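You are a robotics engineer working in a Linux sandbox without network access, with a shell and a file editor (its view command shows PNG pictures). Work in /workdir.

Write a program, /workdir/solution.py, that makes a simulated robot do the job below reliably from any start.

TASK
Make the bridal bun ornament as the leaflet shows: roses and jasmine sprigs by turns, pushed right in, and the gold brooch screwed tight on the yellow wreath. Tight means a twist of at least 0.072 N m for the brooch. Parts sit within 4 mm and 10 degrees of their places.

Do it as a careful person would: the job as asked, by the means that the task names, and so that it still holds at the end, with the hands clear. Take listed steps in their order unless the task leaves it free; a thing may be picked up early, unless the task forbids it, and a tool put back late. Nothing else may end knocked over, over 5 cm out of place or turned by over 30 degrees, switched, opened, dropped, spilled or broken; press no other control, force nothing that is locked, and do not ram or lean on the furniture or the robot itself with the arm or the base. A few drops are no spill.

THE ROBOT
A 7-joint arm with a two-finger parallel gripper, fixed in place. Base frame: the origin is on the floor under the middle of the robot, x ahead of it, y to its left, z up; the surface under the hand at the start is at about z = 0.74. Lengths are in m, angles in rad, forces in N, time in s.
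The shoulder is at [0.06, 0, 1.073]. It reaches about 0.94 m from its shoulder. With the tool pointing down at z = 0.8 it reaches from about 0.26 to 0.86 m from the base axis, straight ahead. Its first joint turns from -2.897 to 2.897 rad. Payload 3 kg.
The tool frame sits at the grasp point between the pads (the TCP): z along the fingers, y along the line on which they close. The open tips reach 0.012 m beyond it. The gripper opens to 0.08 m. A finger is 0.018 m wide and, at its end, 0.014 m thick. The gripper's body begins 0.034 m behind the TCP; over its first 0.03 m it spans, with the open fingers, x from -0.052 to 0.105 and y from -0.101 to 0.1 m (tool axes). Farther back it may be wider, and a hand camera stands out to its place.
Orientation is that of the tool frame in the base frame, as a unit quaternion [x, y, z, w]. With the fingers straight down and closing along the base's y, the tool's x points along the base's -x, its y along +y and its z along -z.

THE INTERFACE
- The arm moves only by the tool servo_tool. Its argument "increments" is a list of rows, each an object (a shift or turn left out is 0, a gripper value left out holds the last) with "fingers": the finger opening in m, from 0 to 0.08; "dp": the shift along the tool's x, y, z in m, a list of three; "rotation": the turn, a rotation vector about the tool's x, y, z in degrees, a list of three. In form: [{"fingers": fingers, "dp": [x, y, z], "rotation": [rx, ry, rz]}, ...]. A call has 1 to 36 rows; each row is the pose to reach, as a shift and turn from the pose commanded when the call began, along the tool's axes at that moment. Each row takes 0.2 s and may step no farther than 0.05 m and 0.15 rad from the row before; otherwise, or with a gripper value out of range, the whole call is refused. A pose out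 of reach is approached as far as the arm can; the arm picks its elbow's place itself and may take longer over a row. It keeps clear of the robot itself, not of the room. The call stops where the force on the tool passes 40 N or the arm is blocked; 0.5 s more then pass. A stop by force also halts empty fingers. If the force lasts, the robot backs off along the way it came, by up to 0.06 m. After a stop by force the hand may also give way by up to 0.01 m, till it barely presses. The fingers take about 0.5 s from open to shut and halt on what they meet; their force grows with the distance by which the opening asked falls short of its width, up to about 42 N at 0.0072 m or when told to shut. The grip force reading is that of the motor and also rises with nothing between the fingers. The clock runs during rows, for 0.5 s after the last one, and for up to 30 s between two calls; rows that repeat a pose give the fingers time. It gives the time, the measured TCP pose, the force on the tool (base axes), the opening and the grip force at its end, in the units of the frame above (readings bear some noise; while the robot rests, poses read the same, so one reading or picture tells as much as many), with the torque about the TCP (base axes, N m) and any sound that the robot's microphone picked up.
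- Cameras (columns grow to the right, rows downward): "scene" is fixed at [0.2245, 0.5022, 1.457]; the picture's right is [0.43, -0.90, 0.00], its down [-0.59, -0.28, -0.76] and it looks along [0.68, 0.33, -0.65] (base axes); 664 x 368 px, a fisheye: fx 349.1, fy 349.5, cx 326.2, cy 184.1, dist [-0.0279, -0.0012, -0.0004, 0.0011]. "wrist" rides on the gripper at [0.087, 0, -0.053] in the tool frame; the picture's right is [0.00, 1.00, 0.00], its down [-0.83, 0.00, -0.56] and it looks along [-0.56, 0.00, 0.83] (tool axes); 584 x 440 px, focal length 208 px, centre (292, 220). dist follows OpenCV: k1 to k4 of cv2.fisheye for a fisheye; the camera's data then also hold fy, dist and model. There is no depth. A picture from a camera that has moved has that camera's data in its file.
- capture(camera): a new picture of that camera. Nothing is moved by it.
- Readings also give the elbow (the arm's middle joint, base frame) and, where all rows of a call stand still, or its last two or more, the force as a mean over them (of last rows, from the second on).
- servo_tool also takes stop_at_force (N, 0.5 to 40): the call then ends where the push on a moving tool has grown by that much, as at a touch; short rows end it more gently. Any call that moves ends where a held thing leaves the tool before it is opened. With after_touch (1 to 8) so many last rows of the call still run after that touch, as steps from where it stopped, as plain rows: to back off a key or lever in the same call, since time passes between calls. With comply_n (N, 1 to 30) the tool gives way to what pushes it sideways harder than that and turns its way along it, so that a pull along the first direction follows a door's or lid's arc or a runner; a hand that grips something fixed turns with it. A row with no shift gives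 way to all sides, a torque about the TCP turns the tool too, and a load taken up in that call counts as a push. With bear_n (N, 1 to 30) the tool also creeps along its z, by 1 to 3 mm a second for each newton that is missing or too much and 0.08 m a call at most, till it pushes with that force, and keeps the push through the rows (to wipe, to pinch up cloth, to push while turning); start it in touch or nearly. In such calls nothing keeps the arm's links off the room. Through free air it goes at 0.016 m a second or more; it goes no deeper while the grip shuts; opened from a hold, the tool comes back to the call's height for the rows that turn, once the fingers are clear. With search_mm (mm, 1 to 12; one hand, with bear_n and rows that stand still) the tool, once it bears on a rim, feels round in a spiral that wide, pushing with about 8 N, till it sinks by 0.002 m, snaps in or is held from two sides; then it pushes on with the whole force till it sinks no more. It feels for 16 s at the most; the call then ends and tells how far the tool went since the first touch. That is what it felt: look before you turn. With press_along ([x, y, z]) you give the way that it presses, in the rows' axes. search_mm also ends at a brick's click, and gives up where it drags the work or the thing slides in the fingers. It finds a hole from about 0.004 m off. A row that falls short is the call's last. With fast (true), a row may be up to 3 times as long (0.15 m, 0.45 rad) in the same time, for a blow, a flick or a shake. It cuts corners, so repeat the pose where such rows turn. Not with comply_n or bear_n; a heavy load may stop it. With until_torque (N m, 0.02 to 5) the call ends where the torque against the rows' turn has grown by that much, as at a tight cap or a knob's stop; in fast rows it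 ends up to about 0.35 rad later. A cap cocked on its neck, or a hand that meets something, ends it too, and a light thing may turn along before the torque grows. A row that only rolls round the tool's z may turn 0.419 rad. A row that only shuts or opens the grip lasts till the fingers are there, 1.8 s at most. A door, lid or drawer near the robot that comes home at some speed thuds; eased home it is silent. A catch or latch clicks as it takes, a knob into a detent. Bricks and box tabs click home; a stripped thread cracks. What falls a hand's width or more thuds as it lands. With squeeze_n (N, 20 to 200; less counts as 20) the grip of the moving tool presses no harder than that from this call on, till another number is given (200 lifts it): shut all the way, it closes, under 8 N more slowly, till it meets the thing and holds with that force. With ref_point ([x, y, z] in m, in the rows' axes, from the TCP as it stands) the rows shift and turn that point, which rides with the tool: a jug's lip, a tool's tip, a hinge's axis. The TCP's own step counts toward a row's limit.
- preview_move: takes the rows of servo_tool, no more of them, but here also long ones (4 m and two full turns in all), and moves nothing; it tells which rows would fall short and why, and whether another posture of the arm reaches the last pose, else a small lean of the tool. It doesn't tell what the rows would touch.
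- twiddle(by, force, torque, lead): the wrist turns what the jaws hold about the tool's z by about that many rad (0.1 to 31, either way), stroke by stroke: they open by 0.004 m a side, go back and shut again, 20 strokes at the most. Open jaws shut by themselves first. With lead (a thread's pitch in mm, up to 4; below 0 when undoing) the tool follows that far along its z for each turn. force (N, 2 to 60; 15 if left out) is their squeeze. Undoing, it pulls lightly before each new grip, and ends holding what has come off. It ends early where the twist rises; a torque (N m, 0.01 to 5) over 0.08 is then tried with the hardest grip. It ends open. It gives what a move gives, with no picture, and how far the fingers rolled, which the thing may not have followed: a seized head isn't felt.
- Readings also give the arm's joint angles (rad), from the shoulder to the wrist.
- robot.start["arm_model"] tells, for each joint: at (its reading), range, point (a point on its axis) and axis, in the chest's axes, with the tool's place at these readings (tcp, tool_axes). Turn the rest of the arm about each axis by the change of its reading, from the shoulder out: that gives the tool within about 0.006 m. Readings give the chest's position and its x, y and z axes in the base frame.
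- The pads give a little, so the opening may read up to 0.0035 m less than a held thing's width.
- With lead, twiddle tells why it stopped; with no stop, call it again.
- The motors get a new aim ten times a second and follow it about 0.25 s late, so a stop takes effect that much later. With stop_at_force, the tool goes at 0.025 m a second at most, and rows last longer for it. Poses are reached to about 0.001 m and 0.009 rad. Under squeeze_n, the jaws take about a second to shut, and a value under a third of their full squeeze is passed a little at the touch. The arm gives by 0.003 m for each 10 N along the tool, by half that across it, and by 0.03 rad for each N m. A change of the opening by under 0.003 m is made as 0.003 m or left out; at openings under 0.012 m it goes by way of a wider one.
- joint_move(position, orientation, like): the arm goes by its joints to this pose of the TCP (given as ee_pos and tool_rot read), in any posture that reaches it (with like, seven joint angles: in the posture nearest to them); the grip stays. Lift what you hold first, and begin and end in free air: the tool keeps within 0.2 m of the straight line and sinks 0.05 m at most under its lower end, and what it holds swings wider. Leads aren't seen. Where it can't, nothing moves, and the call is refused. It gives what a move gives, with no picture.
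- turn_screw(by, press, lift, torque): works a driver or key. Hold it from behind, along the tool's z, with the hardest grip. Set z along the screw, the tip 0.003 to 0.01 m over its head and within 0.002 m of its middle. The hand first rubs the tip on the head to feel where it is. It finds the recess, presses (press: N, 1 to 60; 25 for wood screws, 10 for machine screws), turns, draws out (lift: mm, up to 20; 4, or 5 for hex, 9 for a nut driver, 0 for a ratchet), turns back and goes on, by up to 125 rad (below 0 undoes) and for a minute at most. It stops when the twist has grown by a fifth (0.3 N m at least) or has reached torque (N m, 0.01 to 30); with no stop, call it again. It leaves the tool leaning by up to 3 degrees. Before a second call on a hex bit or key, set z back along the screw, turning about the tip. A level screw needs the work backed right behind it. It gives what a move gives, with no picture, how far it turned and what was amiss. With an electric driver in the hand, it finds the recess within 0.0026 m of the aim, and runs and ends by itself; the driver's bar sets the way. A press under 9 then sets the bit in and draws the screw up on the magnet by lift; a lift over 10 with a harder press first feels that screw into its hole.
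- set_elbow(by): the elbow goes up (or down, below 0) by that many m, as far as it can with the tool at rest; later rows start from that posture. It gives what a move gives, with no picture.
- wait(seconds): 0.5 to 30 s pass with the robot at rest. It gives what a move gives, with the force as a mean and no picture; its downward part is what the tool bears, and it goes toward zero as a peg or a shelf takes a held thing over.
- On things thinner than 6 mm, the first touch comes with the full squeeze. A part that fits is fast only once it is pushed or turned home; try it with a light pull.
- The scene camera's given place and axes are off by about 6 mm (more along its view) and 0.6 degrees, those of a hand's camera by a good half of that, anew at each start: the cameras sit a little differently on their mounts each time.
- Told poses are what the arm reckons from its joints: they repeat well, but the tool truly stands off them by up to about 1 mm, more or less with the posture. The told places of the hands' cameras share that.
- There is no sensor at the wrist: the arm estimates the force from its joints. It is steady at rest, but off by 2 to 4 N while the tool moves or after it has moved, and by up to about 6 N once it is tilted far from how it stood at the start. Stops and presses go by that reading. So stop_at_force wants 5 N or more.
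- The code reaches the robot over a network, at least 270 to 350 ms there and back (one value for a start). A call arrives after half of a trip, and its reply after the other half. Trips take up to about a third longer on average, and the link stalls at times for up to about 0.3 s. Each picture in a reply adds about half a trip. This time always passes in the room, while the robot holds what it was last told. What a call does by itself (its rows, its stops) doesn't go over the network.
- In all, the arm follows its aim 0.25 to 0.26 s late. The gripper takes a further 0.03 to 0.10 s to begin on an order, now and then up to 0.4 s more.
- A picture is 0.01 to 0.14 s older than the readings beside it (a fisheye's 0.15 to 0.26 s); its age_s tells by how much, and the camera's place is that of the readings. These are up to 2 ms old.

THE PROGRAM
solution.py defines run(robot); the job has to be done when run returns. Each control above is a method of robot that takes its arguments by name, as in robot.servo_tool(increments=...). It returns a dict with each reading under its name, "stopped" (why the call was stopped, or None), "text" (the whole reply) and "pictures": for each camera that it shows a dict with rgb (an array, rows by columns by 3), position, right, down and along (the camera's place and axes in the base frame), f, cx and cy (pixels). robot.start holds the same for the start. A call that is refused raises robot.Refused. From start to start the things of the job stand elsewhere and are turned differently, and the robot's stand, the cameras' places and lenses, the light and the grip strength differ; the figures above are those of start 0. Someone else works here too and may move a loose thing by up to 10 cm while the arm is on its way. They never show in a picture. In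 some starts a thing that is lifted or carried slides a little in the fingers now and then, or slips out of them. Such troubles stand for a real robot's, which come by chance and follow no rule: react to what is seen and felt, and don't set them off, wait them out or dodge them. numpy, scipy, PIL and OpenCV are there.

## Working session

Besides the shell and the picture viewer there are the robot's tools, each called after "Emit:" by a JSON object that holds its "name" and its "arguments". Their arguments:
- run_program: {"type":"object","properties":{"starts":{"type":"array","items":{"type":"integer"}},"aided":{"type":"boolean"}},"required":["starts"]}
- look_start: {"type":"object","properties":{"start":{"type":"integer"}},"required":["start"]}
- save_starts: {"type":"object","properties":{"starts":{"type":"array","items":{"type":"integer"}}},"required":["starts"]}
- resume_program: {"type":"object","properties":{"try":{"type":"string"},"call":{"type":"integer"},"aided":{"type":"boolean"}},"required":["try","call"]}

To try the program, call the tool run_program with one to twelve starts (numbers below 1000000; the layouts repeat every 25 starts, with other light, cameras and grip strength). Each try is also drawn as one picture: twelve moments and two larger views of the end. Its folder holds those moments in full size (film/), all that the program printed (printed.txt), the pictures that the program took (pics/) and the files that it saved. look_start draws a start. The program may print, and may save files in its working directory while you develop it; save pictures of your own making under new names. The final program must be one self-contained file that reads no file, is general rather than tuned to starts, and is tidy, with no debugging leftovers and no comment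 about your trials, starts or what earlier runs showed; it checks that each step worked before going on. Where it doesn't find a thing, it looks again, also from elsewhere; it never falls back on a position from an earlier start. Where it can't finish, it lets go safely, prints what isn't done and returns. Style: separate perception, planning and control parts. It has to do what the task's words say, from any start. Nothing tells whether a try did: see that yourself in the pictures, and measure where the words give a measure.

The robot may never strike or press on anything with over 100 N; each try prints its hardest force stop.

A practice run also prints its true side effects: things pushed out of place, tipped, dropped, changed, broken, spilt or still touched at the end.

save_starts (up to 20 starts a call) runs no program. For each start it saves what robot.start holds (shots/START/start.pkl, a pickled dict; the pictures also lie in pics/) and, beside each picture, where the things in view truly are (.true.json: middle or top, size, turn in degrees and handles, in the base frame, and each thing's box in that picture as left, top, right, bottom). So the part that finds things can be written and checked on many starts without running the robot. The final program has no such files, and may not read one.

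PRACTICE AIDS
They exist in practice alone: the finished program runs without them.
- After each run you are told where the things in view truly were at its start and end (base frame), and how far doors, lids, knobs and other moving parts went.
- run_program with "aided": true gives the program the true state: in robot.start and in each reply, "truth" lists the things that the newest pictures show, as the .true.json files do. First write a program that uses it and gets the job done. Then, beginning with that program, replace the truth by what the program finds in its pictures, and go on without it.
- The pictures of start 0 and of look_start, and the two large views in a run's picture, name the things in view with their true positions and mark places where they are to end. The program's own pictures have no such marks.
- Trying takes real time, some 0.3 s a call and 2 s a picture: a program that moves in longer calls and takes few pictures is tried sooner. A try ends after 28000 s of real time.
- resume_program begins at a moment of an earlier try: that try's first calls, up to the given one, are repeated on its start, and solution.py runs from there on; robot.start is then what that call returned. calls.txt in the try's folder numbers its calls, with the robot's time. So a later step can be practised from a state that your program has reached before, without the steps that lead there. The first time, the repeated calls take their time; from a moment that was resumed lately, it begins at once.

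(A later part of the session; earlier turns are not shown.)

View /workdir/pics/m1.png

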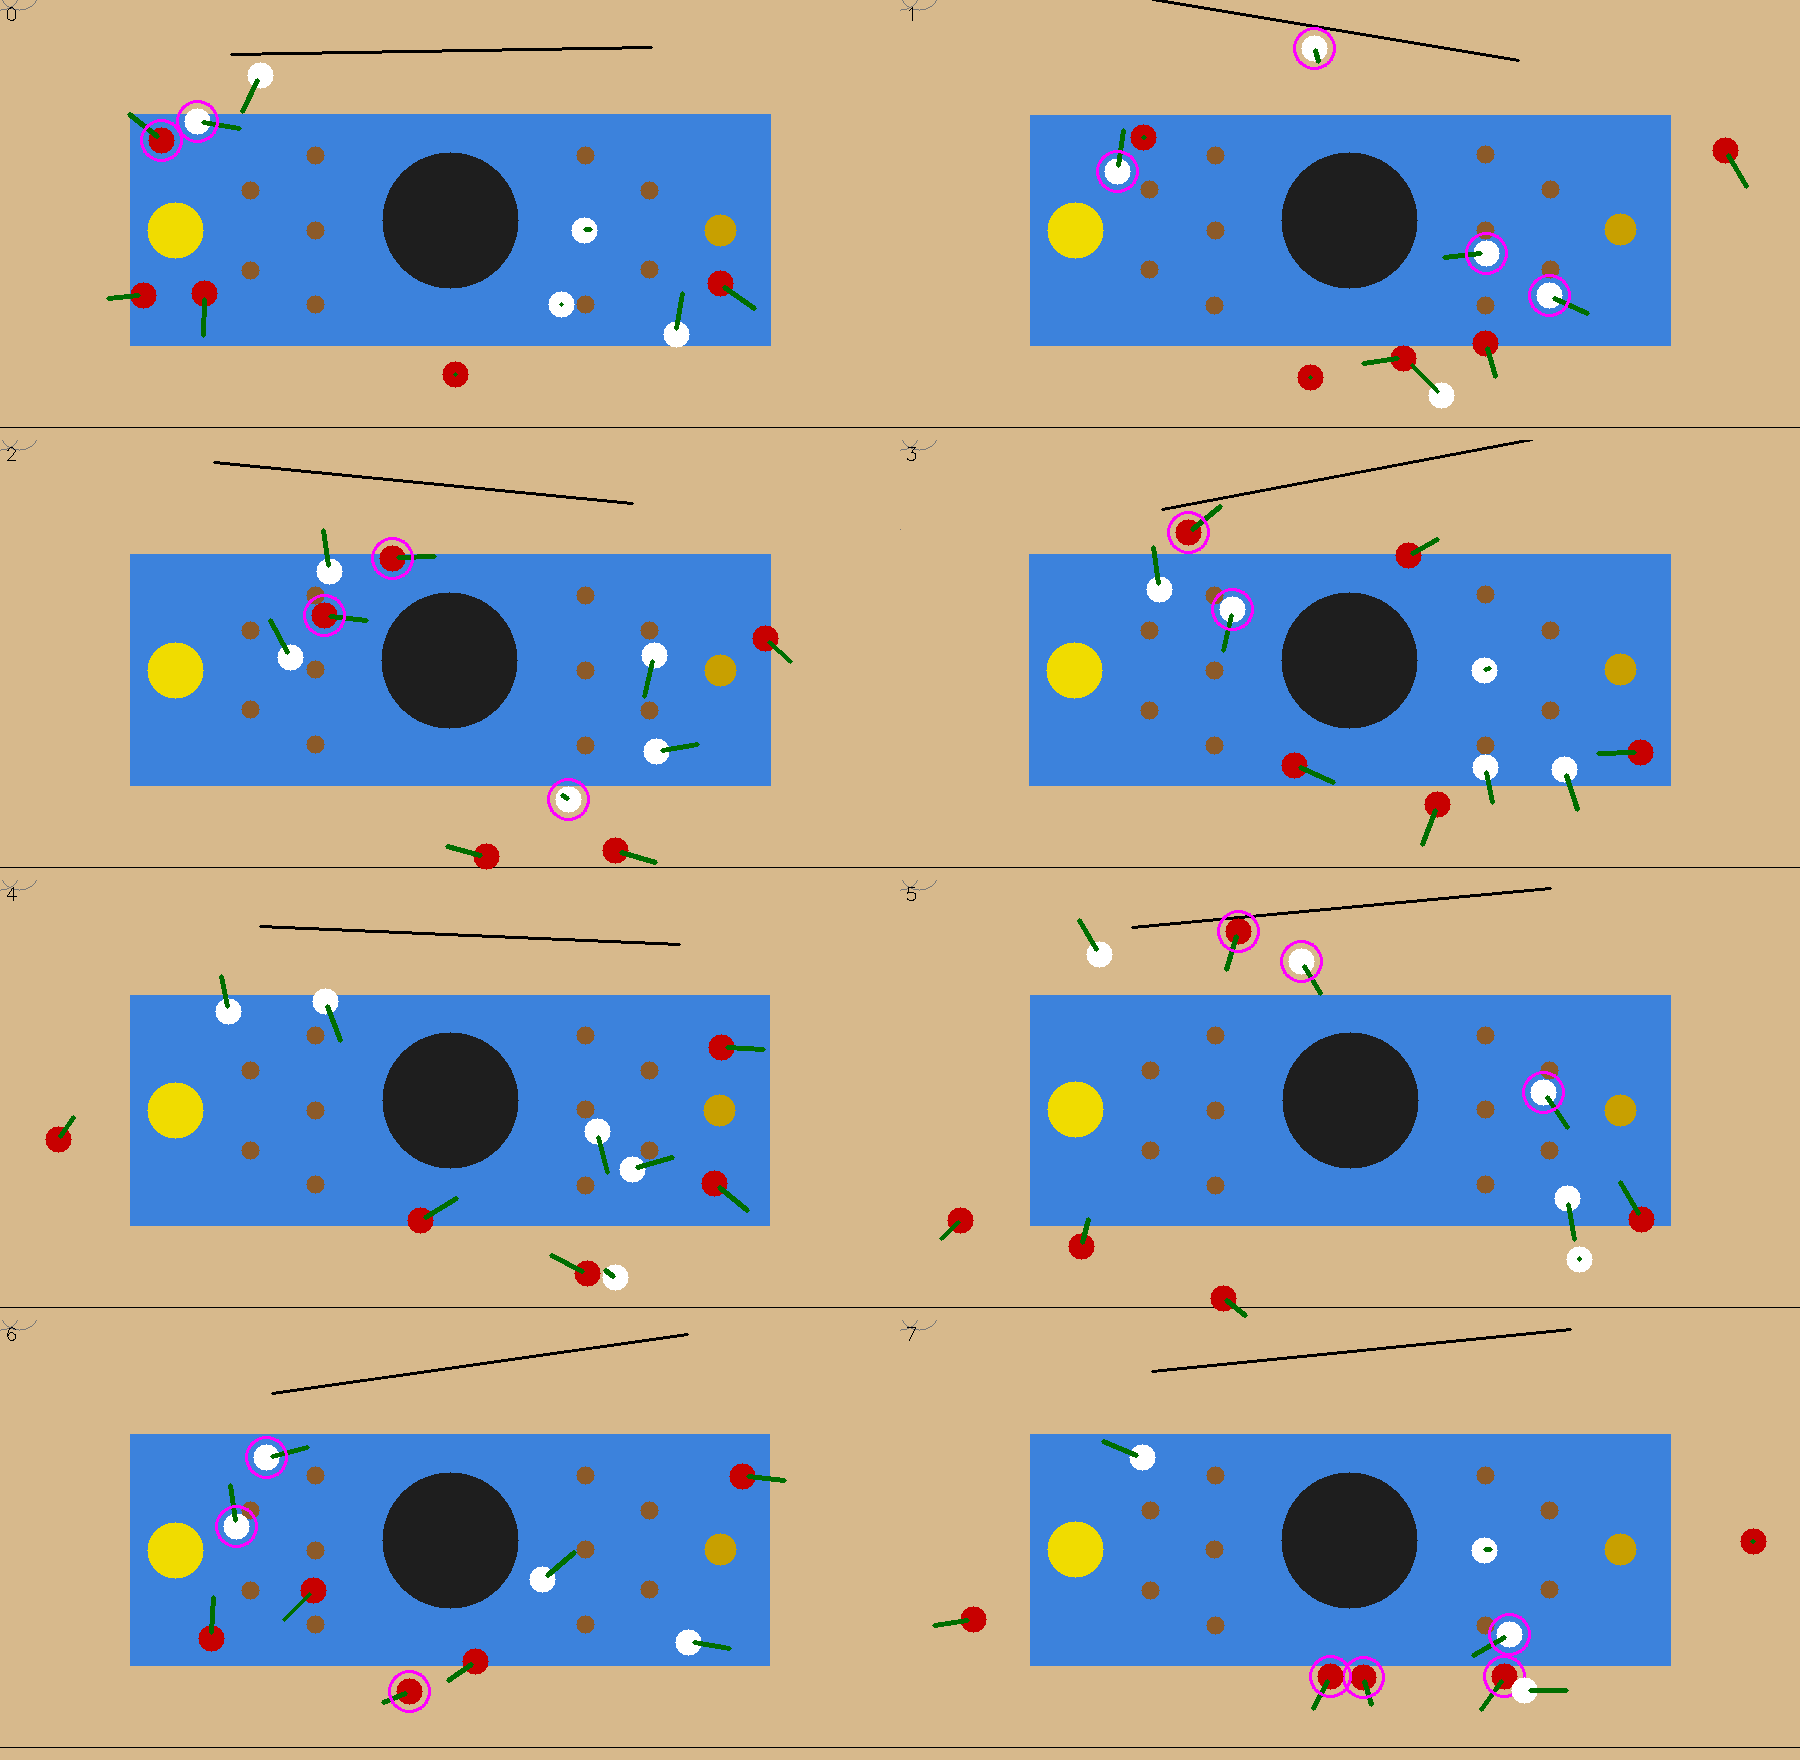

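Emit:
{"name": "run_program", "arguments": {"starts": [8,9,10,11,12,13,14,15,16], "aided": true}}

```text
start 8: the program ran to its end; ended at 30 s after 16 calls; force stops 0; side effects: none; picture: runs/010_start8/film.png
truly, at the start (base frame, m): rose pin middle [0.551, 0.302, 0.765], turned 70.0 degrees; jasmine sprig middle [0.487, 0.443, 0.765], turned 21.0 degrees; rose pin middle [0.476, 0.737, 0.753], turned 172.0 degrees; jasmine sprig middle [0.411, 0.814, 0.749], turned 111.0 degrees; rose pin middle [0.167, 0.573, 0.764], turned 112.0 degrees; jasmine sprig middle [0.285, 0.793, 0.765], turned -12.0 degrees; rose pin middle [0.279, 0.684, 0.765], turned -156.0 degrees; jasmine sprig middle [0.448, 0.345, 0.764], turned -57.0 degrees; rose pin middle [0.343, 0.674, 0.765], turned -170.0 degrees; jasmine sprig middle [0.496, 0.349, 0.761], turned -97.0 degrees; crown wreath middle [0.213, 0.774, 0.768], turned -45.0 degrees; brooch middle [0.598, 0.389, 0.771], turned 135.0 degrees; bun pad middle [0.414, 0.587, 0.793], turned -45.0 degrees; bun board middle [0.407, 0.58, 0.759], turned -45.0 degrees
truly, at the end (base frame, m): rose pin middle [0.551, 0.302, 0.765], turned 70.0 degrees; jasmine sprig middle [0.487, 0.443, 0.765], turned 21.0 degrees; rose pin middle [0.476, 0.737, 0.753], turned 172.0 degrees; jasmine sprig middle [0.411, 0.814, 0.749], turned 111.0 degrees; rose pin middle [0.167, 0.573, 0.764], turned 112.0 degrees; jasmine sprig middle [0.285, 0.793, 0.765], turned -12.0 degrees; rose pin middle [0.279, 0.684, 0.765], turned -156.0 degrees; jasmine sprig middle [0.448, 0.345, 0.764], turned -57.0 degrees; rose pin middle [0.343, 0.674, 0.765], turned -170.0 degrees; jasmine sprig middle [0.496, 0.349, 0.761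], turned -97.0 degrees; crown wreath middle [0.213, 0.774, 0.768], turned -45.0 degrees; brooch middle [0.598, 0.389, 0.771], turned 135.0 degrees; bun pad middle [0.414, 0.587, 0.793], turned -45.0 degrees; bun board middle [0.407, 0.58, 0.759], turned -45.0 degrees; bun ornament leaflet middle [0.595, 0.785, 0.873], turned -51.0 degrees
12 t 29.2 w0[0.6 0] b0[0.3 0] r90[0.8 1] r90[1.2 2] r90[1.4 2] r138[0.6 1] r90[0.8 0] j90[1.5 -0] j71[0.7 -2] j90[1.6 -4] j138[0.8 1] j72[1.3 -2]

start 9: the program ran to its end; ended at 34 s after 16 calls; force stops 0; side effects: none; picture: runs/010_start9/film.png
truly, at the start (base frame, m): rose pin middle [0.553, 0.16, 0.765], turned -123.0 degrees; jasmine sprig middle [0.495, 0.386, 0.765], turned -138.0 degrees; rose pin middle [0.161, 0.692, 0.764], turned -11.0 degrees; jasmine sprig middle [0.411, 0.679, 0.749], turned -97.0 degrees; rose pin middle [0.17, 0.469, 0.766], turned -129.0 degrees; jasmine sprig middle [0.294, 0.608, 0.78], turned 155.0 degrees; rose pin middle [0.449, 0.301, 0.78], turned -158.0 degrees; jasmine sprig middle [0.376, 0.265, 0.749], turned -149.0 degrees; rose pin middle [0.374, 0.621, 0.765], turned 161.0 degrees; jasmine sprig middle [0.521, 0.228, 0.765], turned 164.0 degrees; crown wreath middle [0.213, 0.633, 0.768], turned -45.0 degrees; brooch middle [0.598, 0.247, 0.771], turned 135.0 degrees; bun pad middle [0.414, 0.445, 0.793], turned -45.0 degrees; bun board middle [0.407, 0.438, 0.759], turned -45.0 degrees
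truly, at the end (base frame, m): rose pin middle [0.553, 0.16, 0.765], turned -123.0 degrees; jasmine sprig middle [0.495, 0.386, 0.765], turned -138.0 degrees; rose pin middle [0.161, 0.692, 0.764], turned -11.0 degrees; jasmine sprig middle [0.411, 0.679, 0.749], turned -97.0 degrees; rose pin middle [0.17, 0.469, 0.766], turned -129.0 degrees; jasmine sprig middle [0.294, 0.608, 0.78], turned 155.0 degrees; rose pin middle [0.449, 0.301, 0.78], turned -158.0 degrees; jasmine sprig middle [0.376, 0.265, 0.749], turned -149.0 degrees; rose pin middle [0.374, 0.621, 0.765], turned 161.0 degrees; jasmine sprig middle [0.521, 0.228, 0.765], turned 164.0 degrees; crown wreath middle [0.213, 0.633, 0.768], turned -45.0 degrees; brooch middle [0.598, 0.247, 0.771], turned 135.0 degrees; bun pad middle [0.414, 0.445, 0.793], turned -45.0 degrees; bun board middle [0.407, 0.438, 0.759], turned -45.0 degrees; bun ornament leaflet middle [0.588, 0.66, 0.873], turned -48.0 degrees
12 t 33.1 w0[0.4 0] b0[0.9 0] r90[0.7 1] r90[0.9 0] r138[1.2 1] r180[0.6 -0] r1[0.7 0] j90[0.8 -1] j90[1.1 -1] j72[0.8 -3] j72[1.2 -1] j0[1.0 2]

start 10: the program ran to its end; ended at 35 s after 19 calls; force stops 0; side effects: none; picture: runs/010_start10/film.png
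truly, at the start (base frame, m): rose pin middle [0.389, 0.378, 0.765], turned -154.0 degrees; jasmine sprig middle [0.435, 0.441, 0.765], turned 156.0 degrees; rose pin middle [0.194, 0.554, 0.765], turned -176.0 degrees; jasmine sprig middle [0.288, 0.688, 0.765], turned 178.0 degrees; rose pin middle [0.316, 0.417, 0.766], turned -48.0 degrees; jasmine sprig middle [0.275, 0.781, 0.765], turned -41.0 degrees; rose pin middle [0.385, 0.68, 0.765], turned 152.0 degrees; jasmine sprig middle [0.435, 0.344, 0.765], turned 80.0 degrees; rose pin middle [0.119, 0.811, 0.753], turned 93.0 degrees; jasmine sprig middle [0.5, 0.345, 0.765], turned 46.0 degrees; crown wreath middle [0.177, 0.739, 0.768], turned -45.0 degrees; brooch middle [0.563, 0.354, 0.771], turned 135.0 degrees
truly, at the end (base frame, m): rose pin middle [0.389, 0.378, 0.765], turned -154.0 degrees; jasmine sprig middle [0.435, 0.441, 0.765], turned 156.0 degrees; rose pin middle [0.194, 0.554, 0.765], turned -176.0 degrees; jasmine sprig middle [0.288, 0.688, 0.765], turned 178.0 degrees; rose pin middle [0.316, 0.417, 0.766], turned -48.0 degrees; jasmine sprig middle [0.275, 0.781, 0.765], turned -41.0 degrees; rose pin middle [0.385, 0.68, 0.765], turned 152.0 degrees; jasmine sprig middle [0.435, 0.344, 0.765], turned 80.0 degrees; rose pin middle [0.119, 0.811, 0.753], turned 93.0 degrees; jasmine sprig middle [0.5, 0.345, 0.765], turned 46.0 degrees; crown wreath middle [0.177, 0.739, 0.768], turned -45.0 degrees; brooch middle [0.563, 0.354, 0.771], turned 135.0 degrees; bun pad middle [0.379, 0.552, 0.793], turned -45.0 degrees; bun board middle [0.372, 0.544, 0.759], turned -45.0 degrees; bun ornament leaflet middle [0.575, 0.739, 0.873], turned -38.0 degrees
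12 t 34.3 w0[0.7 0] b0[1.1 0] r90[1.1 0] r90[0.9 -1] r180[0.9 -0] r90[0.7 -0] r90[1.4 1] j90[1.4 -2] j90[1.4 -2] j90[0.8 0] j90[0.7 -0] j90[1.3 1]

start 11: the program ran to its end; ended at 34 s after 18 calls; force stops 0; side effects: none; picture: runs/010_start11/film.png
truly, at the start (base frame, m): rose pin middle [0.588, 0.392, 0.765], turned 141.0 degrees; jasmine sprig middle [0.467, 0.449, 0.78], turned -5.0 degrees; rose pin middle [0.151, 0.626, 0.765], turned 115.0 degrees; jasmine sprig middle [0.282, 0.662, 0.765], turned -94.0 degrees; rose pin middle [0.23, 0.798, 0.765], turned -7.0 degrees; jasmine sprig middle [0.318, 0.749, 0.778], turned -68.0 degrees; rose pin middle [0.434, 0.658, 0.754], turned 87.0 degrees; jasmine sprig middle [0.414, 0.396, 0.78], turned -125.0 degrees; rose pin middle [0.25, 0.46, 0.749], turned 175.0 degrees; jasmine sprig middle [0.413, 0.344, 0.757], turned -27.0 degrees; crown wreath middle [0.177, 0.739, 0.768], turned -45.0 degrees; brooch middle [0.563, 0.354, 0.771], turned 135.0 degrees; bun pad middle [0.379, 0.552, 0.793], turned -45.0 degrees; bun board middle [0.372, 0.544, 0.759], turned -45.0 degrees; bun ornament leaflet middle [0.533, 0.744, 0.873], turned -45.0 degrees
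truly, at the end (base frame, m): rose pin middle [0.588, 0.392, 0.765], turned 141.0 degrees; jasmine sprig middle [0.467, 0.449, 0.78], turned -5.0 degrees; rose pin middle [0.151, 0.626, 0.765], turned 115.0 degrees; jasmine sprig middle [0.282, 0.662, 0.765], turned -94.0 degrees; rose pin middle [0.23, 0.798, 0.765], turned -7.0 degrees; jasmine sprig middle [0.318, 0.749, 0.778], turned -68.0 degrees; rose pin middle [0.434, 0.658, 0.754], turned 87.0 degrees; jasmine sprig middle [0.414, 0.396, 0.78], turned -125.0 degrees; rose pin middle [0.25, 0.46, 0.749], turned 175.0 degrees; jasmine sprig middle [0.413, 0.344, 0.757], turned -27.0 degrees; crown wreath middle [0.177, 0.739, 0.768], turned -45.0 degrees; brooch middle [0.563, 0.354, 0.771], turned 135.0 degrees; bun pad middle [0.379, 0.552, 0.793], turned -45.0 degrees; bun board middle [0.372, 0.544, 0.759], turned -45.0 degrees; bun ornament leaflet middle [0.533, 0.744, 0.873], turned -45.0 degrees
12 t 33.1 w0[0.6 0] b0[0.4 0] r90[0.6 1] r90[0.4 0] r91[0.7 1] r72[0.6 -0] r90[0.4 0] j90[1.0 -1] j180[0.8 -1] j59[0.7 -1] j0[1.1 3] j0[1.6 5]

start 12: the program ran to its end; ended at 28 s after 16 calls; force stops 0; side effects: none; picture: runs/010_start12/film.png
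truly, at the start (base frame, m): rose pin middle [0.316, 0.387, 0.749], turned -87.0 degrees; jasmine sprig middle [0.465, 0.311, 0.765], turned -67.0 degrees; rose pin middle [0.218, 0.768, 0.757], turned -176.0 degrees; jasmine sprig middle [0.366, 0.623, 0.765], turned -139.0 degrees; rose pin middle [0.311, 0.658, 0.765], turned 95.0 degrees; jasmine sprig middle [0.292, 0.744, 0.778], turned 163.0 degrees; rose pin middle [0.418, 0.356, 0.776], turned -44.0 degrees; jasmine sprig middle [0.354, 0.316, 0.766], turned 138.0 degrees; rose pin middle [0.2, 0.557, 0.765], turned -147.0 degrees; jasmine sprig middle [0.575, 0.38, 0.765], turned -97.0 degrees; crown wreath middle [0.213, 0.704, 0.768], turned -45.0 degrees; brooch middle [0.598, 0.318, 0.771], turned 135.0 degrees; bun pad middle [0.414, 0.516, 0.793], turned -45.0 degrees; bun board middle [0.407, 0.509, 0.759], turned -45.0 degrees
truly, at the end (base frame, m): rose pin middle [0.316, 0.387, 0.749], turned -87.0 degrees; jasmine sprig middle [0.465, 0.311, 0.765], turned -67.0 degrees; rose pin middle [0.218, 0.768, 0.757], turned -176.0 degrees; jasmine sprig middle [0.366, 0.623, 0.765], turned -139.0 degrees; rose pin middle [0.311, 0.658, 0.765], turned 95.0 degrees; jasmine sprig middle [0.292, 0.744, 0.778], turned 163.0 degrees; rose pin middle [0.418, 0.356, 0.776], turned -44.0 degrees; jasmine sprig middle [0.354, 0.316, 0.766], turned 138.0 degrees; rose pin middle [0.2, 0.557, 0.765], turned -147.0 degrees; jasmine sprig middle [0.575, 0.38, 0.765], turned -97.0 degrees; crown wreath middle [0.213, 0.704, 0.768], turned -45.0 degrees; brooch middle [0.598, 0.318, 0.771], turned 135.0 degrees; bun pad middle [0.414, 0.516, 0.793], turned -45.0 degrees; bun board middle [0.407, 0.509,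 0.759], turned -45.0 degrees; bun ornament leaflet middle [0.624, 0.709, 0.873], turned -42.0 degrees
12 t 27.7 w0[1.0 0] b0[0.9 0] r90[0.8 2] r90[0.5 -0] r72[0.9 -1] r138[0.9 0] r59[0.9 -1] j90[0.6 1] j90[0.7 -1] j180[1.0 -0] j90[0.4 -2] j180[1.7 -2]

start 13: the program ran to its end; ended at 35 s after 18 calls; force stops 0; side effects: none; picture: runs/010_start13/film.png
truly, at the start (base frame, m): rose pin middle [0.694, 0.274, 0.765], turned -175.0 degrees; jasmine sprig middle [0.535, 0.306, 0.765], turned -162.0 degrees; rose pin middle [0.385, 0.66, 0.765], turned -29.0 degrees; jasmine sprig middle [0.405, 0.609, 0.765], turned -54.0 degrees; rose pin middle [0.577, 0.496, 0.757], turned 95.0 degrees; jasmine sprig middle [0.348, 0.7, 0.765], turned 62.0 degrees; rose pin middle [0.395, 0.387, 0.765], turned -174.0 degrees; jasmine sprig middle [0.416, 0.296, 0.766], turned 73.0 degrees; rose pin middle [0.336, 0.344, 0.749], turned 103.0 degrees; jasmine sprig middle [0.468, 0.208, 0.749], turned 124.0 degrees; crown wreath middle [0.248, 0.668, 0.768], turned -45.0 degrees; brooch middle [0.634, 0.283, 0.771], turned 135.0 degrees; bun pad middle [0.45, 0.481, 0.793], turned -45.0 degrees; bun board middle [0.443, 0.474, 0.759], turned -45.0 degrees
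truly, at the end (base frame, m): rose pin middle [0.694, 0.274, 0.765], turned -175.0 degrees; jasmine sprig middle [0.535, 0.306, 0.765], turned -162.0 degrees; rose pin middle [0.385, 0.66, 0.765], turned -29.0 degrees; jasmine sprig middle [0.405, 0.609, 0.765], turned -54.0 degrees; rose pin middle [0.577, 0.496, 0.757], turned 95.0 degrees; jasmine sprig middle [0.348, 0.7, 0.765], turned 62.0 degrees; rose pin middle [0.395, 0.387, 0.765], turned -174.0 degrees; jasmine sprig middle [0.416, 0.296, 0.766], turned 73.0 degrees; rose pin middle [0.336, 0.344, 0.749], turned 103.0 degrees; jasmine sprig middle [0.468, 0.208, 0.749], turned 124.0 degrees; crown wreath middle [0.248, 0.668, 0.768], turned -45.0 degrees; brooch middle [0.634, 0.283, 0.771], turned 135.0 degrees; bun pad middle [0.45, 0.481, 0.793], turned -45.0 degrees; bun board middle [0.443, 0.474, 0.759], turned -45.0 degrees; bun ornament leaflet middle [0.653, 0.683, 0.873], turned -39.0 degrees
12 t 34.1 w0[0.7 0] b0[0.7 0] r90[1.1 -0] r72[0.7 -1] r90[1.0 1] r90[1.0 0] r59[0.7 -1] j90[0.6 -1] j72[0.6 -1] j90[1.2 -2] j180[0.8 -0] j90[0.8 -2]

start 14: the program ran to its end; ended at 35 s after 18 calls; force stops 0; side effects: none; picture: runs/010_start14/film.png
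truly, at the start (base frame, m): rose pin middle [0.293, 0.403, 0.764], turned -122.0 degrees; jasmine sprig middle [0.409, 0.497, 0.765], turned -40.0 degrees; rose pin middle [0.333, 0.447, 0.765], turned 147.0 degrees; jasmine sprig middle [0.298, 0.696, 0.765], turned -90.0 degrees; rose pin middle [0.273, 0.851, 0.766], turned 124.0 degrees; jasmine sprig middle [0.227, 0.792, 0.765], turned 139.0 degrees; rose pin middle [0.351, 0.675, 0.778], turned -162.0 degrees; jasmine sprig middle [0.382, 0.332, 0.766], turned -25.0 degrees; rose pin middle [0.146, 0.664, 0.765], turned 132.0 degrees; jasmine sprig middle [0.492, 0.437, 0.765], turned -152.0 degrees; crown wreath middle [0.142, 0.774, 0.768], turned -45.0 degrees; brooch middle [0.528, 0.389, 0.771], turned 135.0 degrees; bun pad middle [0.344, 0.587, 0.793], turned -45.0 degrees; bun board middle [0.337, 0.58, 0.759], turned -45.0 degrees
truly, at the end (base frame, m): rose pin middle [0.293, 0.403, 0.764], turned -122.0 degrees; jasmine sprig middle [0.409, 0.497, 0.765], turned -40.0 degrees; rose pin middle [0.333, 0.447, 0.765], turned 147.0 degrees; jasmine sprig middle [0.298, 0.696, 0.765], turned -90.0 degrees; rose pin middle [0.273, 0.851, 0.766], turned 124.0 degrees; jasmine sprig middle [0.227, 0.792, 0.765], turned 139.0 degrees; rose pin middle [0.351, 0.675, 0.778], turned -162.0 degrees; jasmine sprig middle [0.382, 0.332, 0.766], turned -25.0 degrees; rose pin middle [0.146, 0.664, 0.765], turned 132.0 degrees; jasmine sprig middle [0.492, 0.437, 0.765], turned -152.0 degrees; crown wreath middle [0.142, 0.774, 0.768], turned -45.0 degrees; brooch middle [0.528, 0.389, 0.771], turned 135.0 degrees; bun pad middle [0.344, 0.587, 0.793], turned -45.0 degrees; bun board middle [0.337,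 0.58, 0.759], turned -45.0 degrees; bun ornament leaflet middle [0.515, 0.789, 0.873], turned -49.0 degrees
12 t 34.2 w0[0.6 0] b0[0.9 0] r90[1.0 -0] r90[0.8 -1] r138[0.9 1] r180[0.8 -1] r180[1.1 -0] j90[1.7 -3] j90[1.6 -2] j180[0.3 -1] j90[1.2 -1] j90[1.7 -2]

start 15: the program ran to its end; ended at 29 s after 16 calls; force stops 0; side effects: none; picture: runs/010_start15/film.png
truly, at the start (base frame, m): rose pin middle [0.453, 0.336, 0.766], turned 121.0 degrees; jasmine sprig middle [0.528, 0.563, 0.765], turned 112.0 degrees; rose pin middle [0.136, 0.755, 0.765], turned 55.0 degrees; jasmine sprig middle [0.377, 0.771, 0.765], turned -110.0 degrees; rose pin middle [0.284, 0.466, 0.753], turned -142.0 degrees; jasmine sprig middle [0.326, 0.834, 0.756], turned 68.0 degrees; rose pin middle [0.405, 0.459, 0.765], turned -103.0 degrees; jasmine sprig middle [0.45, 0.431, 0.78], turned -125.0 degrees; rose pin middle [0.28, 0.443, 0.764], turned -124.0 degrees; jasmine sprig middle [0.491, 0.37, 0.765], turned 127.0 degrees; crown wreath middle [0.213, 0.774, 0.768], turned -45.0 degrees; brooch middle [0.598, 0.389, 0.771], turned 135.0 degrees; bun pad middle [0.414, 0.587, 0.793], turned -45.0 degrees
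truly, at the end (base frame, m): rose pin middle [0.453, 0.336, 0.766], turned 121.0 degrees; jasmine sprig middle [0.528, 0.563, 0.765], turned 112.0 degrees; rose pin middle [0.136, 0.755, 0.765], turned 55.0 degrees; jasmine sprig middle [0.377, 0.771, 0.765], turned -110.0 degrees; rose pin middle [0.284, 0.466, 0.753], turned -142.0 degrees; jasmine sprig middle [0.326, 0.834, 0.756], turned 68.0 degrees; rose pin middle [0.405, 0.459, 0.765], turned -103.0 degrees; jasmine sprig middle [0.45, 0.431, 0.78], turned -125.0 degrees; rose pin middle [0.28, 0.443, 0.764], turned -124.0 degrees; jasmine sprig middle [0.491, 0.37, 0.765], turned 127.0 degrees; crown wreath middle [0.213, 0.774, 0.768], turned -45.0 degrees; brooch middle [0.598, 0.389, 0.771], turned 135.0 degrees; bun pad middle [0.414, 0.587, 0.793], turned -45.0 degrees; bun board middle [0.407, 0.58, 0.759], turned -45.0 degrees; bun ornament leaflet middle [0.595, 0.781, 0.873], turned -48.0 degrees
11 t 28.3 w0[1.0 0] b0[0.6 0] r90[0.9 0] r90[0.7 1] r90[0.7 1] r180[1.0 -1] j90[0.8 -1] j90[1.0 -1] j90[1.3 -1] j53[0.2 -1] j0[1.1 4]

start 16: the program ran to its end; ended at 31 s after 16 calls; force stops 0; side effects: none; picture: runs/010_start16/film.png
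truly, at the start (base frame, m): rose pin middle [0.653, 0.412, 0.765], turned -53.0 degrees; jasmine sprig middle [0.539, 0.408, 0.765], turned 47.0 degrees; rose pin middle [0.55, 0.557, 0.749], turned -36.0 degrees; jasmine sprig middle [0.426, 0.649, 0.757], turned 50.0 degrees; rose pin middle [0.624, 0.52, 0.753], turned 27.0 degrees; jasmine sprig middle [0.419, 0.738, 0.756], turned 169.0 degrees; rose pin middle [0.247, 0.535, 0.765], turned -21.0 degrees; jasmine sprig middle [0.491, 0.267, 0.757], turned -130.0 degrees; rose pin middle [0.234, 0.574, 0.765], turned 136.0 degrees; jasmine sprig middle [0.547, 0.256, 0.765], turned -66.0 degrees; crown wreath middle [0.248, 0.668, 0.768], turned -45.0 degrees; brooch middle [0.634, 0.283, 0.771], turned 135.0 degrees
truly, at the end (base frame, m): rose pin middle [0.653, 0.412, 0.765], turned -53.0 degrees; jasmine sprig middle [0.539, 0.408, 0.765], turned 47.0 degrees; rose pin middle [0.55, 0.557, 0.749], turned -36.0 degrees; jasmine sprig middle [0.426, 0.649, 0.757], turned 50.0 degrees; rose pin middle [0.624, 0.52, 0.753], turned 27.0 degrees; jasmine sprig middle [0.419, 0.738, 0.756], turned 169.0 degrees; rose pin middle [0.247, 0.535, 0.765], turned -21.0 degrees; jasmine sprig middle [0.491, 0.267, 0.757], turned -130.0 degrees; rose pin middle [0.234, 0.574, 0.765], turned 136.0 degrees; jasmine sprig middle [0.547, 0.256, 0.765], turned -66.0 degrees; crown wreath middle [0.248, 0.668, 0.768], turned -45.0 degrees; brooch middle [0.634, 0.283, 0.771], turned 135.0 degrees; bun pad middle [0.45, 0.481, 0.793], turned -45.0 degrees; bun board middle [0.443, 0.474, 0.759], turned -45.0 degrees; bun ornament leaflet middle [0.624, 0.677, 0.873], turned -47.0 degrees
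12 t 29.8 w0[0.9 0] b0[0.7 0] r90[0.8 -1] r90[0.5 -0] r90[0.6 1] r90[1.0 -0] r72[1.1 1] j90[1.0 -2] j90[1.0 1] j59[0.4 -3] j99[1.2 -3] j59[0.9 -2]
```

Emit:
{"name": "run_program", "arguments": {"starts": [17,18,19,20,21,22,23,24], "aided": true}}

```text
start 17: the program ran to its end; ended at 30 s after 16 calls; force stops 0; side effects: none; picture: runs/011_start17/film.png
truly, at the start (base frame, m): rose pin middle [0.562, 0.488, 0.765], turned -132.0 degrees; jasmine sprig middle [0.345, 0.494, 0.765], turned -82.0 degrees; rose pin middle [0.17, 0.635, 0.778], turned 15.0 degrees; jasmine sprig middle [0.259, 0.764, 0.78], turned 75.0 degrees; rose pin middle [0.113, 0.724, 0.776], turned 1.0 degrees; jasmine sprig middle [0.202, 0.816, 0.765], turned -93.0 degrees; rose pin middle [0.441, 0.406, 0.765], turned 99.0 degrees; jasmine sprig middle [0.293, 0.466, 0.765], turned -178.0 degrees; rose pin middle [-0.033, 0.828, 0.766], turned 32.0 degrees; jasmine sprig middle [0.373, 0.437, 0.765], turned -112.0 degrees; crown wreath middle [0.107, 0.81, 0.768], turned -45.0 degrees; brooch middle [0.492, 0.424, 0.771], turned 135.0 degrees; bun pad middle [0.308, 0.622, 0.793], turned -45.0 degrees; bun board middle [0.301, 0.615, 0.759], turned -45.0 degrees
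truly, at the end (base frame, m): rose pin middle [0.562, 0.488, 0.765], turned -132.0 degrees; jasmine sprig middle [0.345, 0.494, 0.765], turned -82.0 degrees; rose pin middle [0.17, 0.635, 0.778], turned 15.0 degrees; jasmine sprig middle [0.259, 0.764, 0.78], turned 75.0 degrees; rose pin middle [0.113, 0.724, 0.776], turned 1.0 degrees; jasmine sprig middle [0.202, 0.816, 0.765], turned -93.0 degrees; rose pin middle [0.441, 0.406, 0.765], turned 99.0 degrees; jasmine sprig middle [0.293, 0.466, 0.765], turned -178.0 degrees; rose pin middle [-0.033, 0.828, 0.766], turned 32.0 degrees; jasmine sprig middle [0.373, 0.437, 0.765], turned -112.0 degrees; crown wreath middle [0.107, 0.81, 0.768], turned -45.0 degrees; brooch middle [0.492, 0.424, 0.771], turned 135.0 degrees; bun pad middle [0.308, 0.622, 0.793], turned -45.0 degrees; bun board middle [0.301, 0.615, 0.759], turned -45.0 degrees; bun ornament leaflet middle [0.485, 0.794, 0.873], turned -38.0 degrees
12 t 29.6 w0[0.9 0] b0[0.7 0] r90[1.4 0] r138[0.6 1] r180[0.3 -0] r90[1.4 -0] r180[1.2 -0] j90[0.4 -1] j90[0.7 -1] j90[0.5 -2] j90[1.1 -1] j0[0.6 4]

start 18: the program ran to its end; ended at 30 s after 16 calls; force stops 0; side effects: none; picture: runs/011_start18/film.png
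truly, at the start (base frame, m): rose pin middle [0.338, 0.384, 0.766], turned 141.0 degrees; jasmine sprig middle [0.467, 0.449, 0.78], turned -5.0 degrees; rose pin middle [0.239, 0.812, 0.765], turned -79.0 degrees; jasmine sprig middle [0.404, 0.668, 0.757], turned 78.0 degrees; rose pin middle [0.324, 0.441, 0.765], turned 58.0 degrees; jasmine sprig middle [0.347, 0.706, 0.765], turned -155.0 degrees; rose pin middle [0.276, 0.46, 0.756], turned -113.0 degrees; jasmine sprig middle [0.39, 0.42, 0.765], turned 124.0 degrees; rose pin middle [0.131, 0.809, 0.766], turned -165.0 degrees; jasmine sprig middle [0.499, 0.33, 0.765], turned 87.0 degrees; crown wreath middle [0.177, 0.739, 0.768], turned -45.0 degrees; brooch middle [0.563, 0.354, 0.771], turned 135.0 degrees; bun pad middle [0.379, 0.552, 0.793], turned -45.0 degrees; bun board middle [0.372, 0.544, 0.759], turned -45.0 degrees
truly, at the end (base frame, m): rose pin middle [0.338, 0.384, 0.766], turned 141.0 degrees; jasmine sprig middle [0.467, 0.449, 0.78], turned -5.0 degrees; rose pin middle [0.239, 0.812, 0.765], turned -79.0 degrees; jasmine sprig middle [0.404, 0.668, 0.757], turned 78.0 degrees; rose pin middle [0.324, 0.441, 0.765], turned 58.0 degrees; jasmine sprig middle [0.347, 0.706, 0.765], turned -155.0 degrees; rose pin middle [0.276, 0.46, 0.756], turned -113.0 degrees; jasmine sprig middle [0.39, 0.42, 0.765], turned 124.0 degrees; rose pin middle [0.131, 0.809, 0.766], turned -165.0 degrees; jasmine sprig middle [0.499, 0.33, 0.765], turned 87.0 degrees; crown wreath middle [0.177, 0.739, 0.768], turned -45.0 degrees; brooch middle [0.563, 0.354, 0.771], turned 135.0 degrees; bun pad middle [0.379, 0.552, 0.793], turned -45.0 degrees; bun board middle [0.372, 0.544, 0.759], turned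 -45.0 degrees; bun ornament leaflet middle [0.578, 0.752, 0.873], turned -43.0 degrees
12 t 29.1 w0[0.5 0] b0[0.6 0] r90[0.8 -0] r180[0.5 -0] r54[0.1 -0] r90[1.3 -0] r180[1.4 -1] j90[0.8 -1] j90[0.8 0] j90[1.7 1] j59[1.2 -2] j0[0.9 4]

start 19: the program crashed; ended at 27 s after 13 calls; force stops 0; side effects: none; picture: runs/011_start19/film.png
truly, at the start (base frame, m): rose pin middle [0.544, 0.527, 0.765], turned -5.0 degrees; jasmine sprig middle [0.432, 0.484, 0.78], turned -5.0 degrees; rose pin middle [0.178, 0.706, 0.765], turned 67.0 degrees; jasmine sprig middle [0.265, 0.732, 0.765], turned -168.0 degrees; rose pin middle [0.109, 0.548, 0.753], turned 70.0 degrees; jasmine sprig middle [0.246, 0.786, 0.765], turned -140.0 degrees; rose pin middle [0.238, 0.646, 0.765], turned 31.0 degrees; jasmine sprig middle [0.268, 0.399, 0.766], turned 38.0 degrees; rose pin middle [0.247, 0.495, 0.764], turned -161.0 degrees; jasmine sprig middle [0.387, 0.288, 0.749], turned 8.0 degrees; crown wreath middle [0.142, 0.774, 0.768], turned -45.0 degrees; brooch middle [0.528, 0.389, 0.771], turned 135.0 degrees
truly, at the end (base frame, m): rose pin middle [0.544, 0.527, 0.765], turned -5.0 degrees; jasmine sprig middle [0.432, 0.484, 0.78], turned -5.0 degrees; rose pin middle [0.178, 0.706, 0.765], turned 67.0 degrees; jasmine sprig middle [0.265, 0.732, 0.765], turned -168.0 degrees; rose pin middle [0.109, 0.548, 0.753], turned 70.0 degrees; jasmine sprig middle [0.246, 0.786, 0.765], turned -140.0 degrees; rose pin middle [0.238, 0.646, 0.765], turned 31.0 degrees; jasmine sprig middle [0.268, 0.399, 0.766], turned 38.0 degrees; rose pin middle [0.247, 0.495, 0.764], turned -161.0 degrees; jasmine sprig middle [0.387, 0.288, 0.749],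 turned 8.0 degrees; crown wreath middle [0.142, 0.774, 0.768], turned -45.0 degrees; brooch middle [0.528, 0.389, 0.771], turned 135.0 degrees; bun pad middle [0.344, 0.587, 0.793], turned -45.0 degrees; bun board middle [0.337, 0.58, 0.759], turned -45.0 degrees; silk kerchief middle [0.144, 1.076, 0.765], its own corners [[0.081, 0.986, 0.804], [0.014, 1.082, 0.74], [0.27, 1.148, 0.741], [0.267, 1.024, 0.776]], 27% lying open; bun ornament leaflet middle [0.54, 0.759, 0.873], turned -42.0 degrees
Traceback (most recent call last):
  File "<string>", line 4, in run
  File "/workdir/src/40_job.py", line 54, in map_bench
    views = [overview, *self.tour(FRONT_STOPS + BUN_STOPS + BACK_STOPS, obstacles)]
                        ~~~~~~~~~^^^^^^^^^^^^^^^^^^^^^^^^^^^^^^^^^^^^^^^^^^^^^^^^^
  File "/workdir/src/40_job.py", line 25, in tour
    return [self.look(carry(board, target), carry(board, eye), facing + np.radians(yaw), obstacles)
            ~~~~~~~~~^^^^^^^^^^^^^^^^^^^^^^^^^^^^^^^^^^^^^^^^^^^^^^^^^^^^^^^^^^^^^^^^^^^^^^^^^^^^^^
  File "/workdir/src/40_job.py", line 18, in look
    rig.travel(poses[:, None], obstacles)
    ~~~~~~~~~~^^^^^^^^^^^^^^^^^^^^^^^^^^^
  File "/workdir/src/30_rig.py", line 75, in travel
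    raise Setback("the arm was held up on its way")
<run_path>.Setback: the arm was held up on its way

start 20: the program ran to its end; ended at 29 s after 16 calls; force stops 0; side effects: none; picture: runs/011_start20/film.png
truly, at the start (base frame, m): rose pin middle [0.719, 0.508, 0.753], turned -133.0 degrees; jasmine sprig middle [0.542, 0.466, 0.765], turned -135.0 degrees; rose pin middle [0.543, 0.681, 0.763], turned -3.0 degrees; jasmine sprig middle [0.385, 0.677, 0.765], turned 46.0 degrees; rose pin middle [0.561, 0.505, 0.765], turned -50.0 degrees; jasmine sprig middle [0.346, 0.779, 0.765], turned 12.0 degrees; rose pin middle [0.376, 0.471, 0.765], turned -138.0 degrees; jasmine sprig middle [0.452, 0.337, 0.766], turned -90.0 degrees; rose pin middle [0.233, 0.597, 0.765], turned 177.0 degrees; jasmine sprig middle [0.516, 0.33, 0.765], turned 150.0 degrees; crown wreath middle [0.248, 0.739, 0.768], turned -45.0 degrees; brooch middle [0.634, 0.354, 0.771], turned 135.0 degrees; bun pad middle [0.45, 0.552, 0.793], turned -45.0 degrees; bun board middle [0.443, 0.544, 0.759], turned -45.0 degrees
truly, at the end (base frame, m): rose pin middle [0.719, 0.508, 0.753], turned -133.0 degrees; jasmine sprig middle [0.542, 0.466, 0.765], turned -135.0 degrees; rose pin middle [0.543, 0.681, 0.763], turned -3.0 degrees; jasmine sprig middle [0.385, 0.677, 0.765], turned 46.0 degrees; rose pin middle [0.561, 0.505, 0.765], turned -50.0 degrees; jasmine sprig middle [0.346, 0.779, 0.765], turned 12.0 degrees; rose pin middle [0.376, 0.471, 0.765], turned -138.0 degrees; jasmine sprig middle [0.452, 0.337, 0.766], turned -90.0 degrees; rose pin middle [0.233, 0.597, 0.765], turned 177.0 degrees; jasmine sprig middle [0.516, 0.33, 0.765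], turned 150.0 degrees; crown wreath middle [0.248, 0.739, 0.768], turned -45.0 degrees; brooch middle [0.634, 0.354, 0.771], turned 135.0 degrees; bun pad middle [0.45, 0.552, 0.793], turned -45.0 degrees; bun board middle [0.443, 0.544, 0.759], turned -45.0 degrees; bun ornament leaflet middle [0.624, 0.766, 0.873], turned -45.0 degrees
10 t 27.9 w0[1.2 0] b0[0.7 0] r90[0.9 1] r90[1.4 -0] r90[0.7 -1] j90[0.7 -1] j180[1.2 -0] j90[0.7 -1] j90[1.1 -2] j90[1.3 -2]

start 21: the program ran to its end; ended at 30 s after 16 calls; force stops 0; side effects: none; picture: runs/011_start21/film.png
truly, at the start (base frame, m): rose pin middle [0.661, 0.348, 0.765], turned -71.0 degrees; jasmine sprig middle [0.503, 0.371, 0.765], turned 139.0 degrees; rose pin middle [0.294, 0.476, 0.765], turned 130.0 degrees; jasmine sprig middle [0.39, 0.753, 0.764], turned -29.0 degrees; rose pin middle [0.293, 0.417, 0.764], turned -55.0 degrees; jasmine sprig middle [0.364, 0.773, 0.752], turned -132.0 degrees; rose pin middle [0.557, 0.501, 0.765], turned 115.0 degrees; jasmine sprig middle [0.379, 0.329, 0.766], turned 132.0 degrees; rose pin middle [0.115, 0.611, 0.764], turned 173.0 degrees; jasmine sprig middle [0.558, 0.345, 0.765], turned -9.0 degrees; crown wreath middle [0.213, 0.704, 0.768], turned -45.0 degrees; brooch middle [0.598, 0.318, 0.771], turned 135.0 degrees
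truly, at the end (base frame, m): rose pin middle [0.661, 0.348, 0.765], turned -71.0 degrees; jasmine sprig middle [0.503, 0.371, 0.765], turned 139.0 degrees; rose pin middle [0.294, 0.476, 0.765], turned 130.0 degrees; jasmine sprig middle [0.39, 0.753, 0.764], turned -29.0 degrees; rose pin middle [0.293, 0.417, 0.764], turned -55.0 degrees; jasmine sprig middle [0.364, 0.773, 0.752], turned -132.0 degrees; rose pin middle [0.557, 0.501, 0.765], turned 115.0 degrees; jasmine sprig middle [0.379, 0.329, 0.766], turned 132.0 degrees; rose pin middle [0.115, 0.611, 0.764], turned 173.0 degrees; jasmine sprig middle [0.558, 0.345, 0.765], turned -9.0 degrees; crown wreath middle [0.213, 0.704, 0.768], turned -45.0 degrees; brooch middle [0.598, 0.318, 0.771], turned 135.0 degrees; bun pad middle [0.414, 0.516, 0.793], turned -45.0 degrees; bun board middle [0.407, 0.509, 0.759], turned -45.0 degrees; bun ornament leaflet middle [0.622, 0.696, 0.873], turned -43.0 degrees
12 t 29.8 w0[0.6 0] b0[1.3 0] r90[0.6 -0] r138[1.0 1] r90[0.7 1] r138[0.8 1] r90[1.0 -0] j90[0.2 0] j90[0.4 -2] j180[1.5 -1] j84[0.7 -3] j138[1.6 -1]

start 22: the program ran to its end; ended at 30 s after 16 calls; force stops 0; side effects: none; picture: runs/011_start22/film.png
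truly, at the start (base frame, m): rose pin middle [0.504, 0.44, 0.765], turned -16.0 degrees; jasmine sprig middle [0.563, 0.479, 0.78], turned 52.0 degrees; rose pin middle [0.417, 0.744, 0.765], turned -59.0 degrees; jasmine sprig middle [0.453, 0.698, 0.765], turned 34.0 degrees; rose pin middle [0.322, 0.576, 0.757], turned -35.0 degrees; jasmine sprig middle [0.378, 0.78, 0.765], turned 29.0 degrees; rose pin middle [0.733, 0.405, 0.765], turned 33.0 degrees; jasmine sprig middle [0.44, 0.404, 0.766], turned 71.0 degrees; rose pin middle [0.26, 0.68, 0.765], turned 132.0 degrees; jasmine sprig middle [0.591, 0.41, 0.78], turned -45.0 degrees; crown wreath middle [0.284, 0.774, 0.768], turned -45.0 degrees; brooch middle [0.669, 0.389, 0.771], turned 135.0 degrees
truly, at the end (base frame, m): rose pin middle [0.504, 0.44, 0.765], turned -16.0 degrees; jasmine sprig middle [0.563, 0.479, 0.78], turned 52.0 degrees; rose pin middle [0.417, 0.744, 0.765], turned -59.0 degrees; jasmine sprig middle [0.453, 0.698, 0.765], turned 34.0 degrees; rose pin middle [0.322, 0.576, 0.757], turned -35.0 degrees; jasmine sprig middle [0.378, 0.78, 0.765], turned 29.0 degrees; rose pin middle [0.733, 0.405, 0.765], turned 33.0 degrees; jasmine sprig middle [0.44, 0.404, 0.766], turned 71.0 degrees; rose pin middle [0.26, 0.68, 0.765], turned 132.0 degrees; jasmine sprig middle [0.591, 0.41, 0.78], turned -45.0 degrees; brooch middle [0.669, 0.389, 0.771], turned 135.0 degrees; bun pad middle [0.485, 0.587, 0.793], turned -45.0 degrees; bun board middle [0.478, 0.58, 0.759], turned -45.0 degrees; bun ornament leaflet middle [0.68, 0.754, 0.873], turned -50.0 degrees
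12 t 29.9 w0[0.5 0] b0[0.1 0] r90[0.8 -1] r90[0.5 0] r90[0.3 2] r59[0.3 -1] r90[0.4 -1] j90[0.9 -1] j90[0.8 -3] j2[0.9 2] j180[2.8 -17] j0[1.2 4]

start 23: the program ran to its end; ended at 30 s after 16 calls; force stops 0; side effects: none; picture: runs/011_start23/film.png
truly, at the start (base frame, m): rose pin middle [0.302, 0.494, 0.765], turned -43.0 degrees; jasmine sprig middle [0.432, 0.484, 0.78], turned -5.0 degrees; rose pin middle [0.221, 0.573, 0.765], turned -143.0 degrees; jasmine sprig middle [0.296, 0.765, 0.765], turned -176.0 degrees; rose pin middle [0.254, 0.512, 0.765], turned 149.0 degrees; jasmine sprig middle [0.236, 0.779, 0.765], turned -134.0 degrees; rose pin middle [0.615, 0.453, 0.765], turned -51.0 degrees; jasmine sprig middle [0.34, 0.351, 0.764], turned -89.0 degrees; rose pin middle [0.334, 0.722, 0.761], turned -153.0 degrees; jasmine sprig middle [0.425, 0.376, 0.765], turned 151.0 degrees; crown wreath middle [0.142, 0.774, 0.768], turned -45.0 degrees; brooch middle [0.528, 0.389, 0.771], turned 135.0 degrees; bun pad middle [0.344, 0.587, 0.793], turned -45.0 degrees
truly, at the end (base frame, m): rose pin middle [0.302, 0.494, 0.765], turned -43.0 degrees; jasmine sprig middle [0.432, 0.484, 0.78], turned -5.0 degrees; rose pin middle [0.221, 0.573, 0.765], turned -143.0 degrees; jasmine sprig middle [0.296, 0.765, 0.765], turned -176.0 degrees; rose pin middle [0.254, 0.512, 0.765], turned 149.0 degrees; jasmine sprig middle [0.236, 0.779, 0.765], turned -134.0 degrees; rose pin middle [0.615, 0.453, 0.765], turned -51.0 degrees; jasmine sprig middle [0.34, 0.351, 0.764], turned -89.0 degrees; rose pin middle [0.334, 0.722, 0.761], turned -153.0 degrees; jasmine sprig middle [0.425, 0.376, 0.765], turned 151.0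 degrees; crown wreath middle [0.142, 0.774, 0.768], turned -45.0 degrees; brooch middle [0.528, 0.389, 0.771], turned 135.0 degrees; bun pad middle [0.344, 0.587, 0.793], turned -45.0 degrees; bun board middle [0.337, 0.58, 0.759], turned -45.0 degrees; bun ornament leaflet middle [0.532, 0.753, 0.873], turned -45.0 degrees
12 t 29.3 w0[1.0 0] b0[0.4 0] r90[0.9 -0] r90[0.9 0] r90[0.9 2] r72[0.9 1] r90[1.1 -0] j90[1.2 -1] j138[0.9 -1] j90[1.1 1] j90[0.8 -3] j0[0.9 2]

start 24: the program ran to its end; ended at 34 s after 18 calls; force stops 0; side effects: none; picture: runs/011_start24/film.png
truly, at the start (base frame, m): rose pin middle [0.558, 0.288, 0.765], turned -41.0 degrees; jasmine sprig middle [0.523, 0.483, 0.765], turned -125.0 degrees; rose pin middle [0.35, 0.827, 0.766], turned 142.0 degrees; jasmine sprig middle [0.469, 0.686, 0.765], turned 13.0 degrees; rose pin middle [0.5, 0.345, 0.765], turned 42.0 degrees; jasmine sprig middle [0.349, 0.751, 0.765], turned -9.0 degrees; rose pin middle [0.346, 0.439, 0.766], turned -20.0 degrees; jasmine sprig middle [0.501, 0.296, 0.764], turned -47.0 degrees; rose pin middle [0.188, 0.737, 0.757], turned 142.0 degrees; jasmine sprig middle [0.59, 0.377, 0.765], turned 35.0 degrees; crown wreath middle [0.248, 0.739, 0.768], turned -45.0 degrees; brooch middle [0.634, 0.354, 0.771], turned 135.0 degrees
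truly, at the end (base frame, m): rose pin middle [0.558, 0.288, 0.765], turned -41.0 degrees; jasmine sprig middle [0.523, 0.483, 0.765], turned -125.0 degrees; rose pin middle [0.35, 0.827, 0.766], turned 142.0 degrees; jasmine sprig middle [0.469, 0.686, 0.765], turned 13.0 degrees; rose pin middle [0.5, 0.345, 0.765], turned 42.0 degrees; jasmine sprig middle [0.349, 0.751, 0.765], turned -9.0 degrees; rose pin middle [0.346, 0.439, 0.766], turned -20.0 degrees; jasmine sprig middle [0.501, 0.296, 0.764], turned -47.0 degrees; rose pin middle [0.188, 0.737, 0.757], turned 142.0 degrees; jasmine sprig middle [0.59, 0.377, 0.765], turned 35.0 degrees; crown wreath middle [0.248, 0.739, 0.768], turned -45.0 degrees; brooch middle [0.634, 0.354, 0.771], turned 135.0 degrees; bun pad middle [0.45, 0.552, 0.793], turned -45.0 degrees; bun board middle [0.443, 0.544, 0.759], turned -45.0 degrees; bun ornament leaflet middle [0.637, 0.761, 0.873], turned -41.0 degrees
12 t 32.8 w0[0.9 0] b0[1.1 0] r90[1.2 1] r90[0.5 2] r180[1.3 -0] r59[0.9 -0] r180[1.1 -1] j90[0.7 -3] j90[0.7 -0] j90[0.7 -3] j90[0.1 -4] j139[0.8 0]
```

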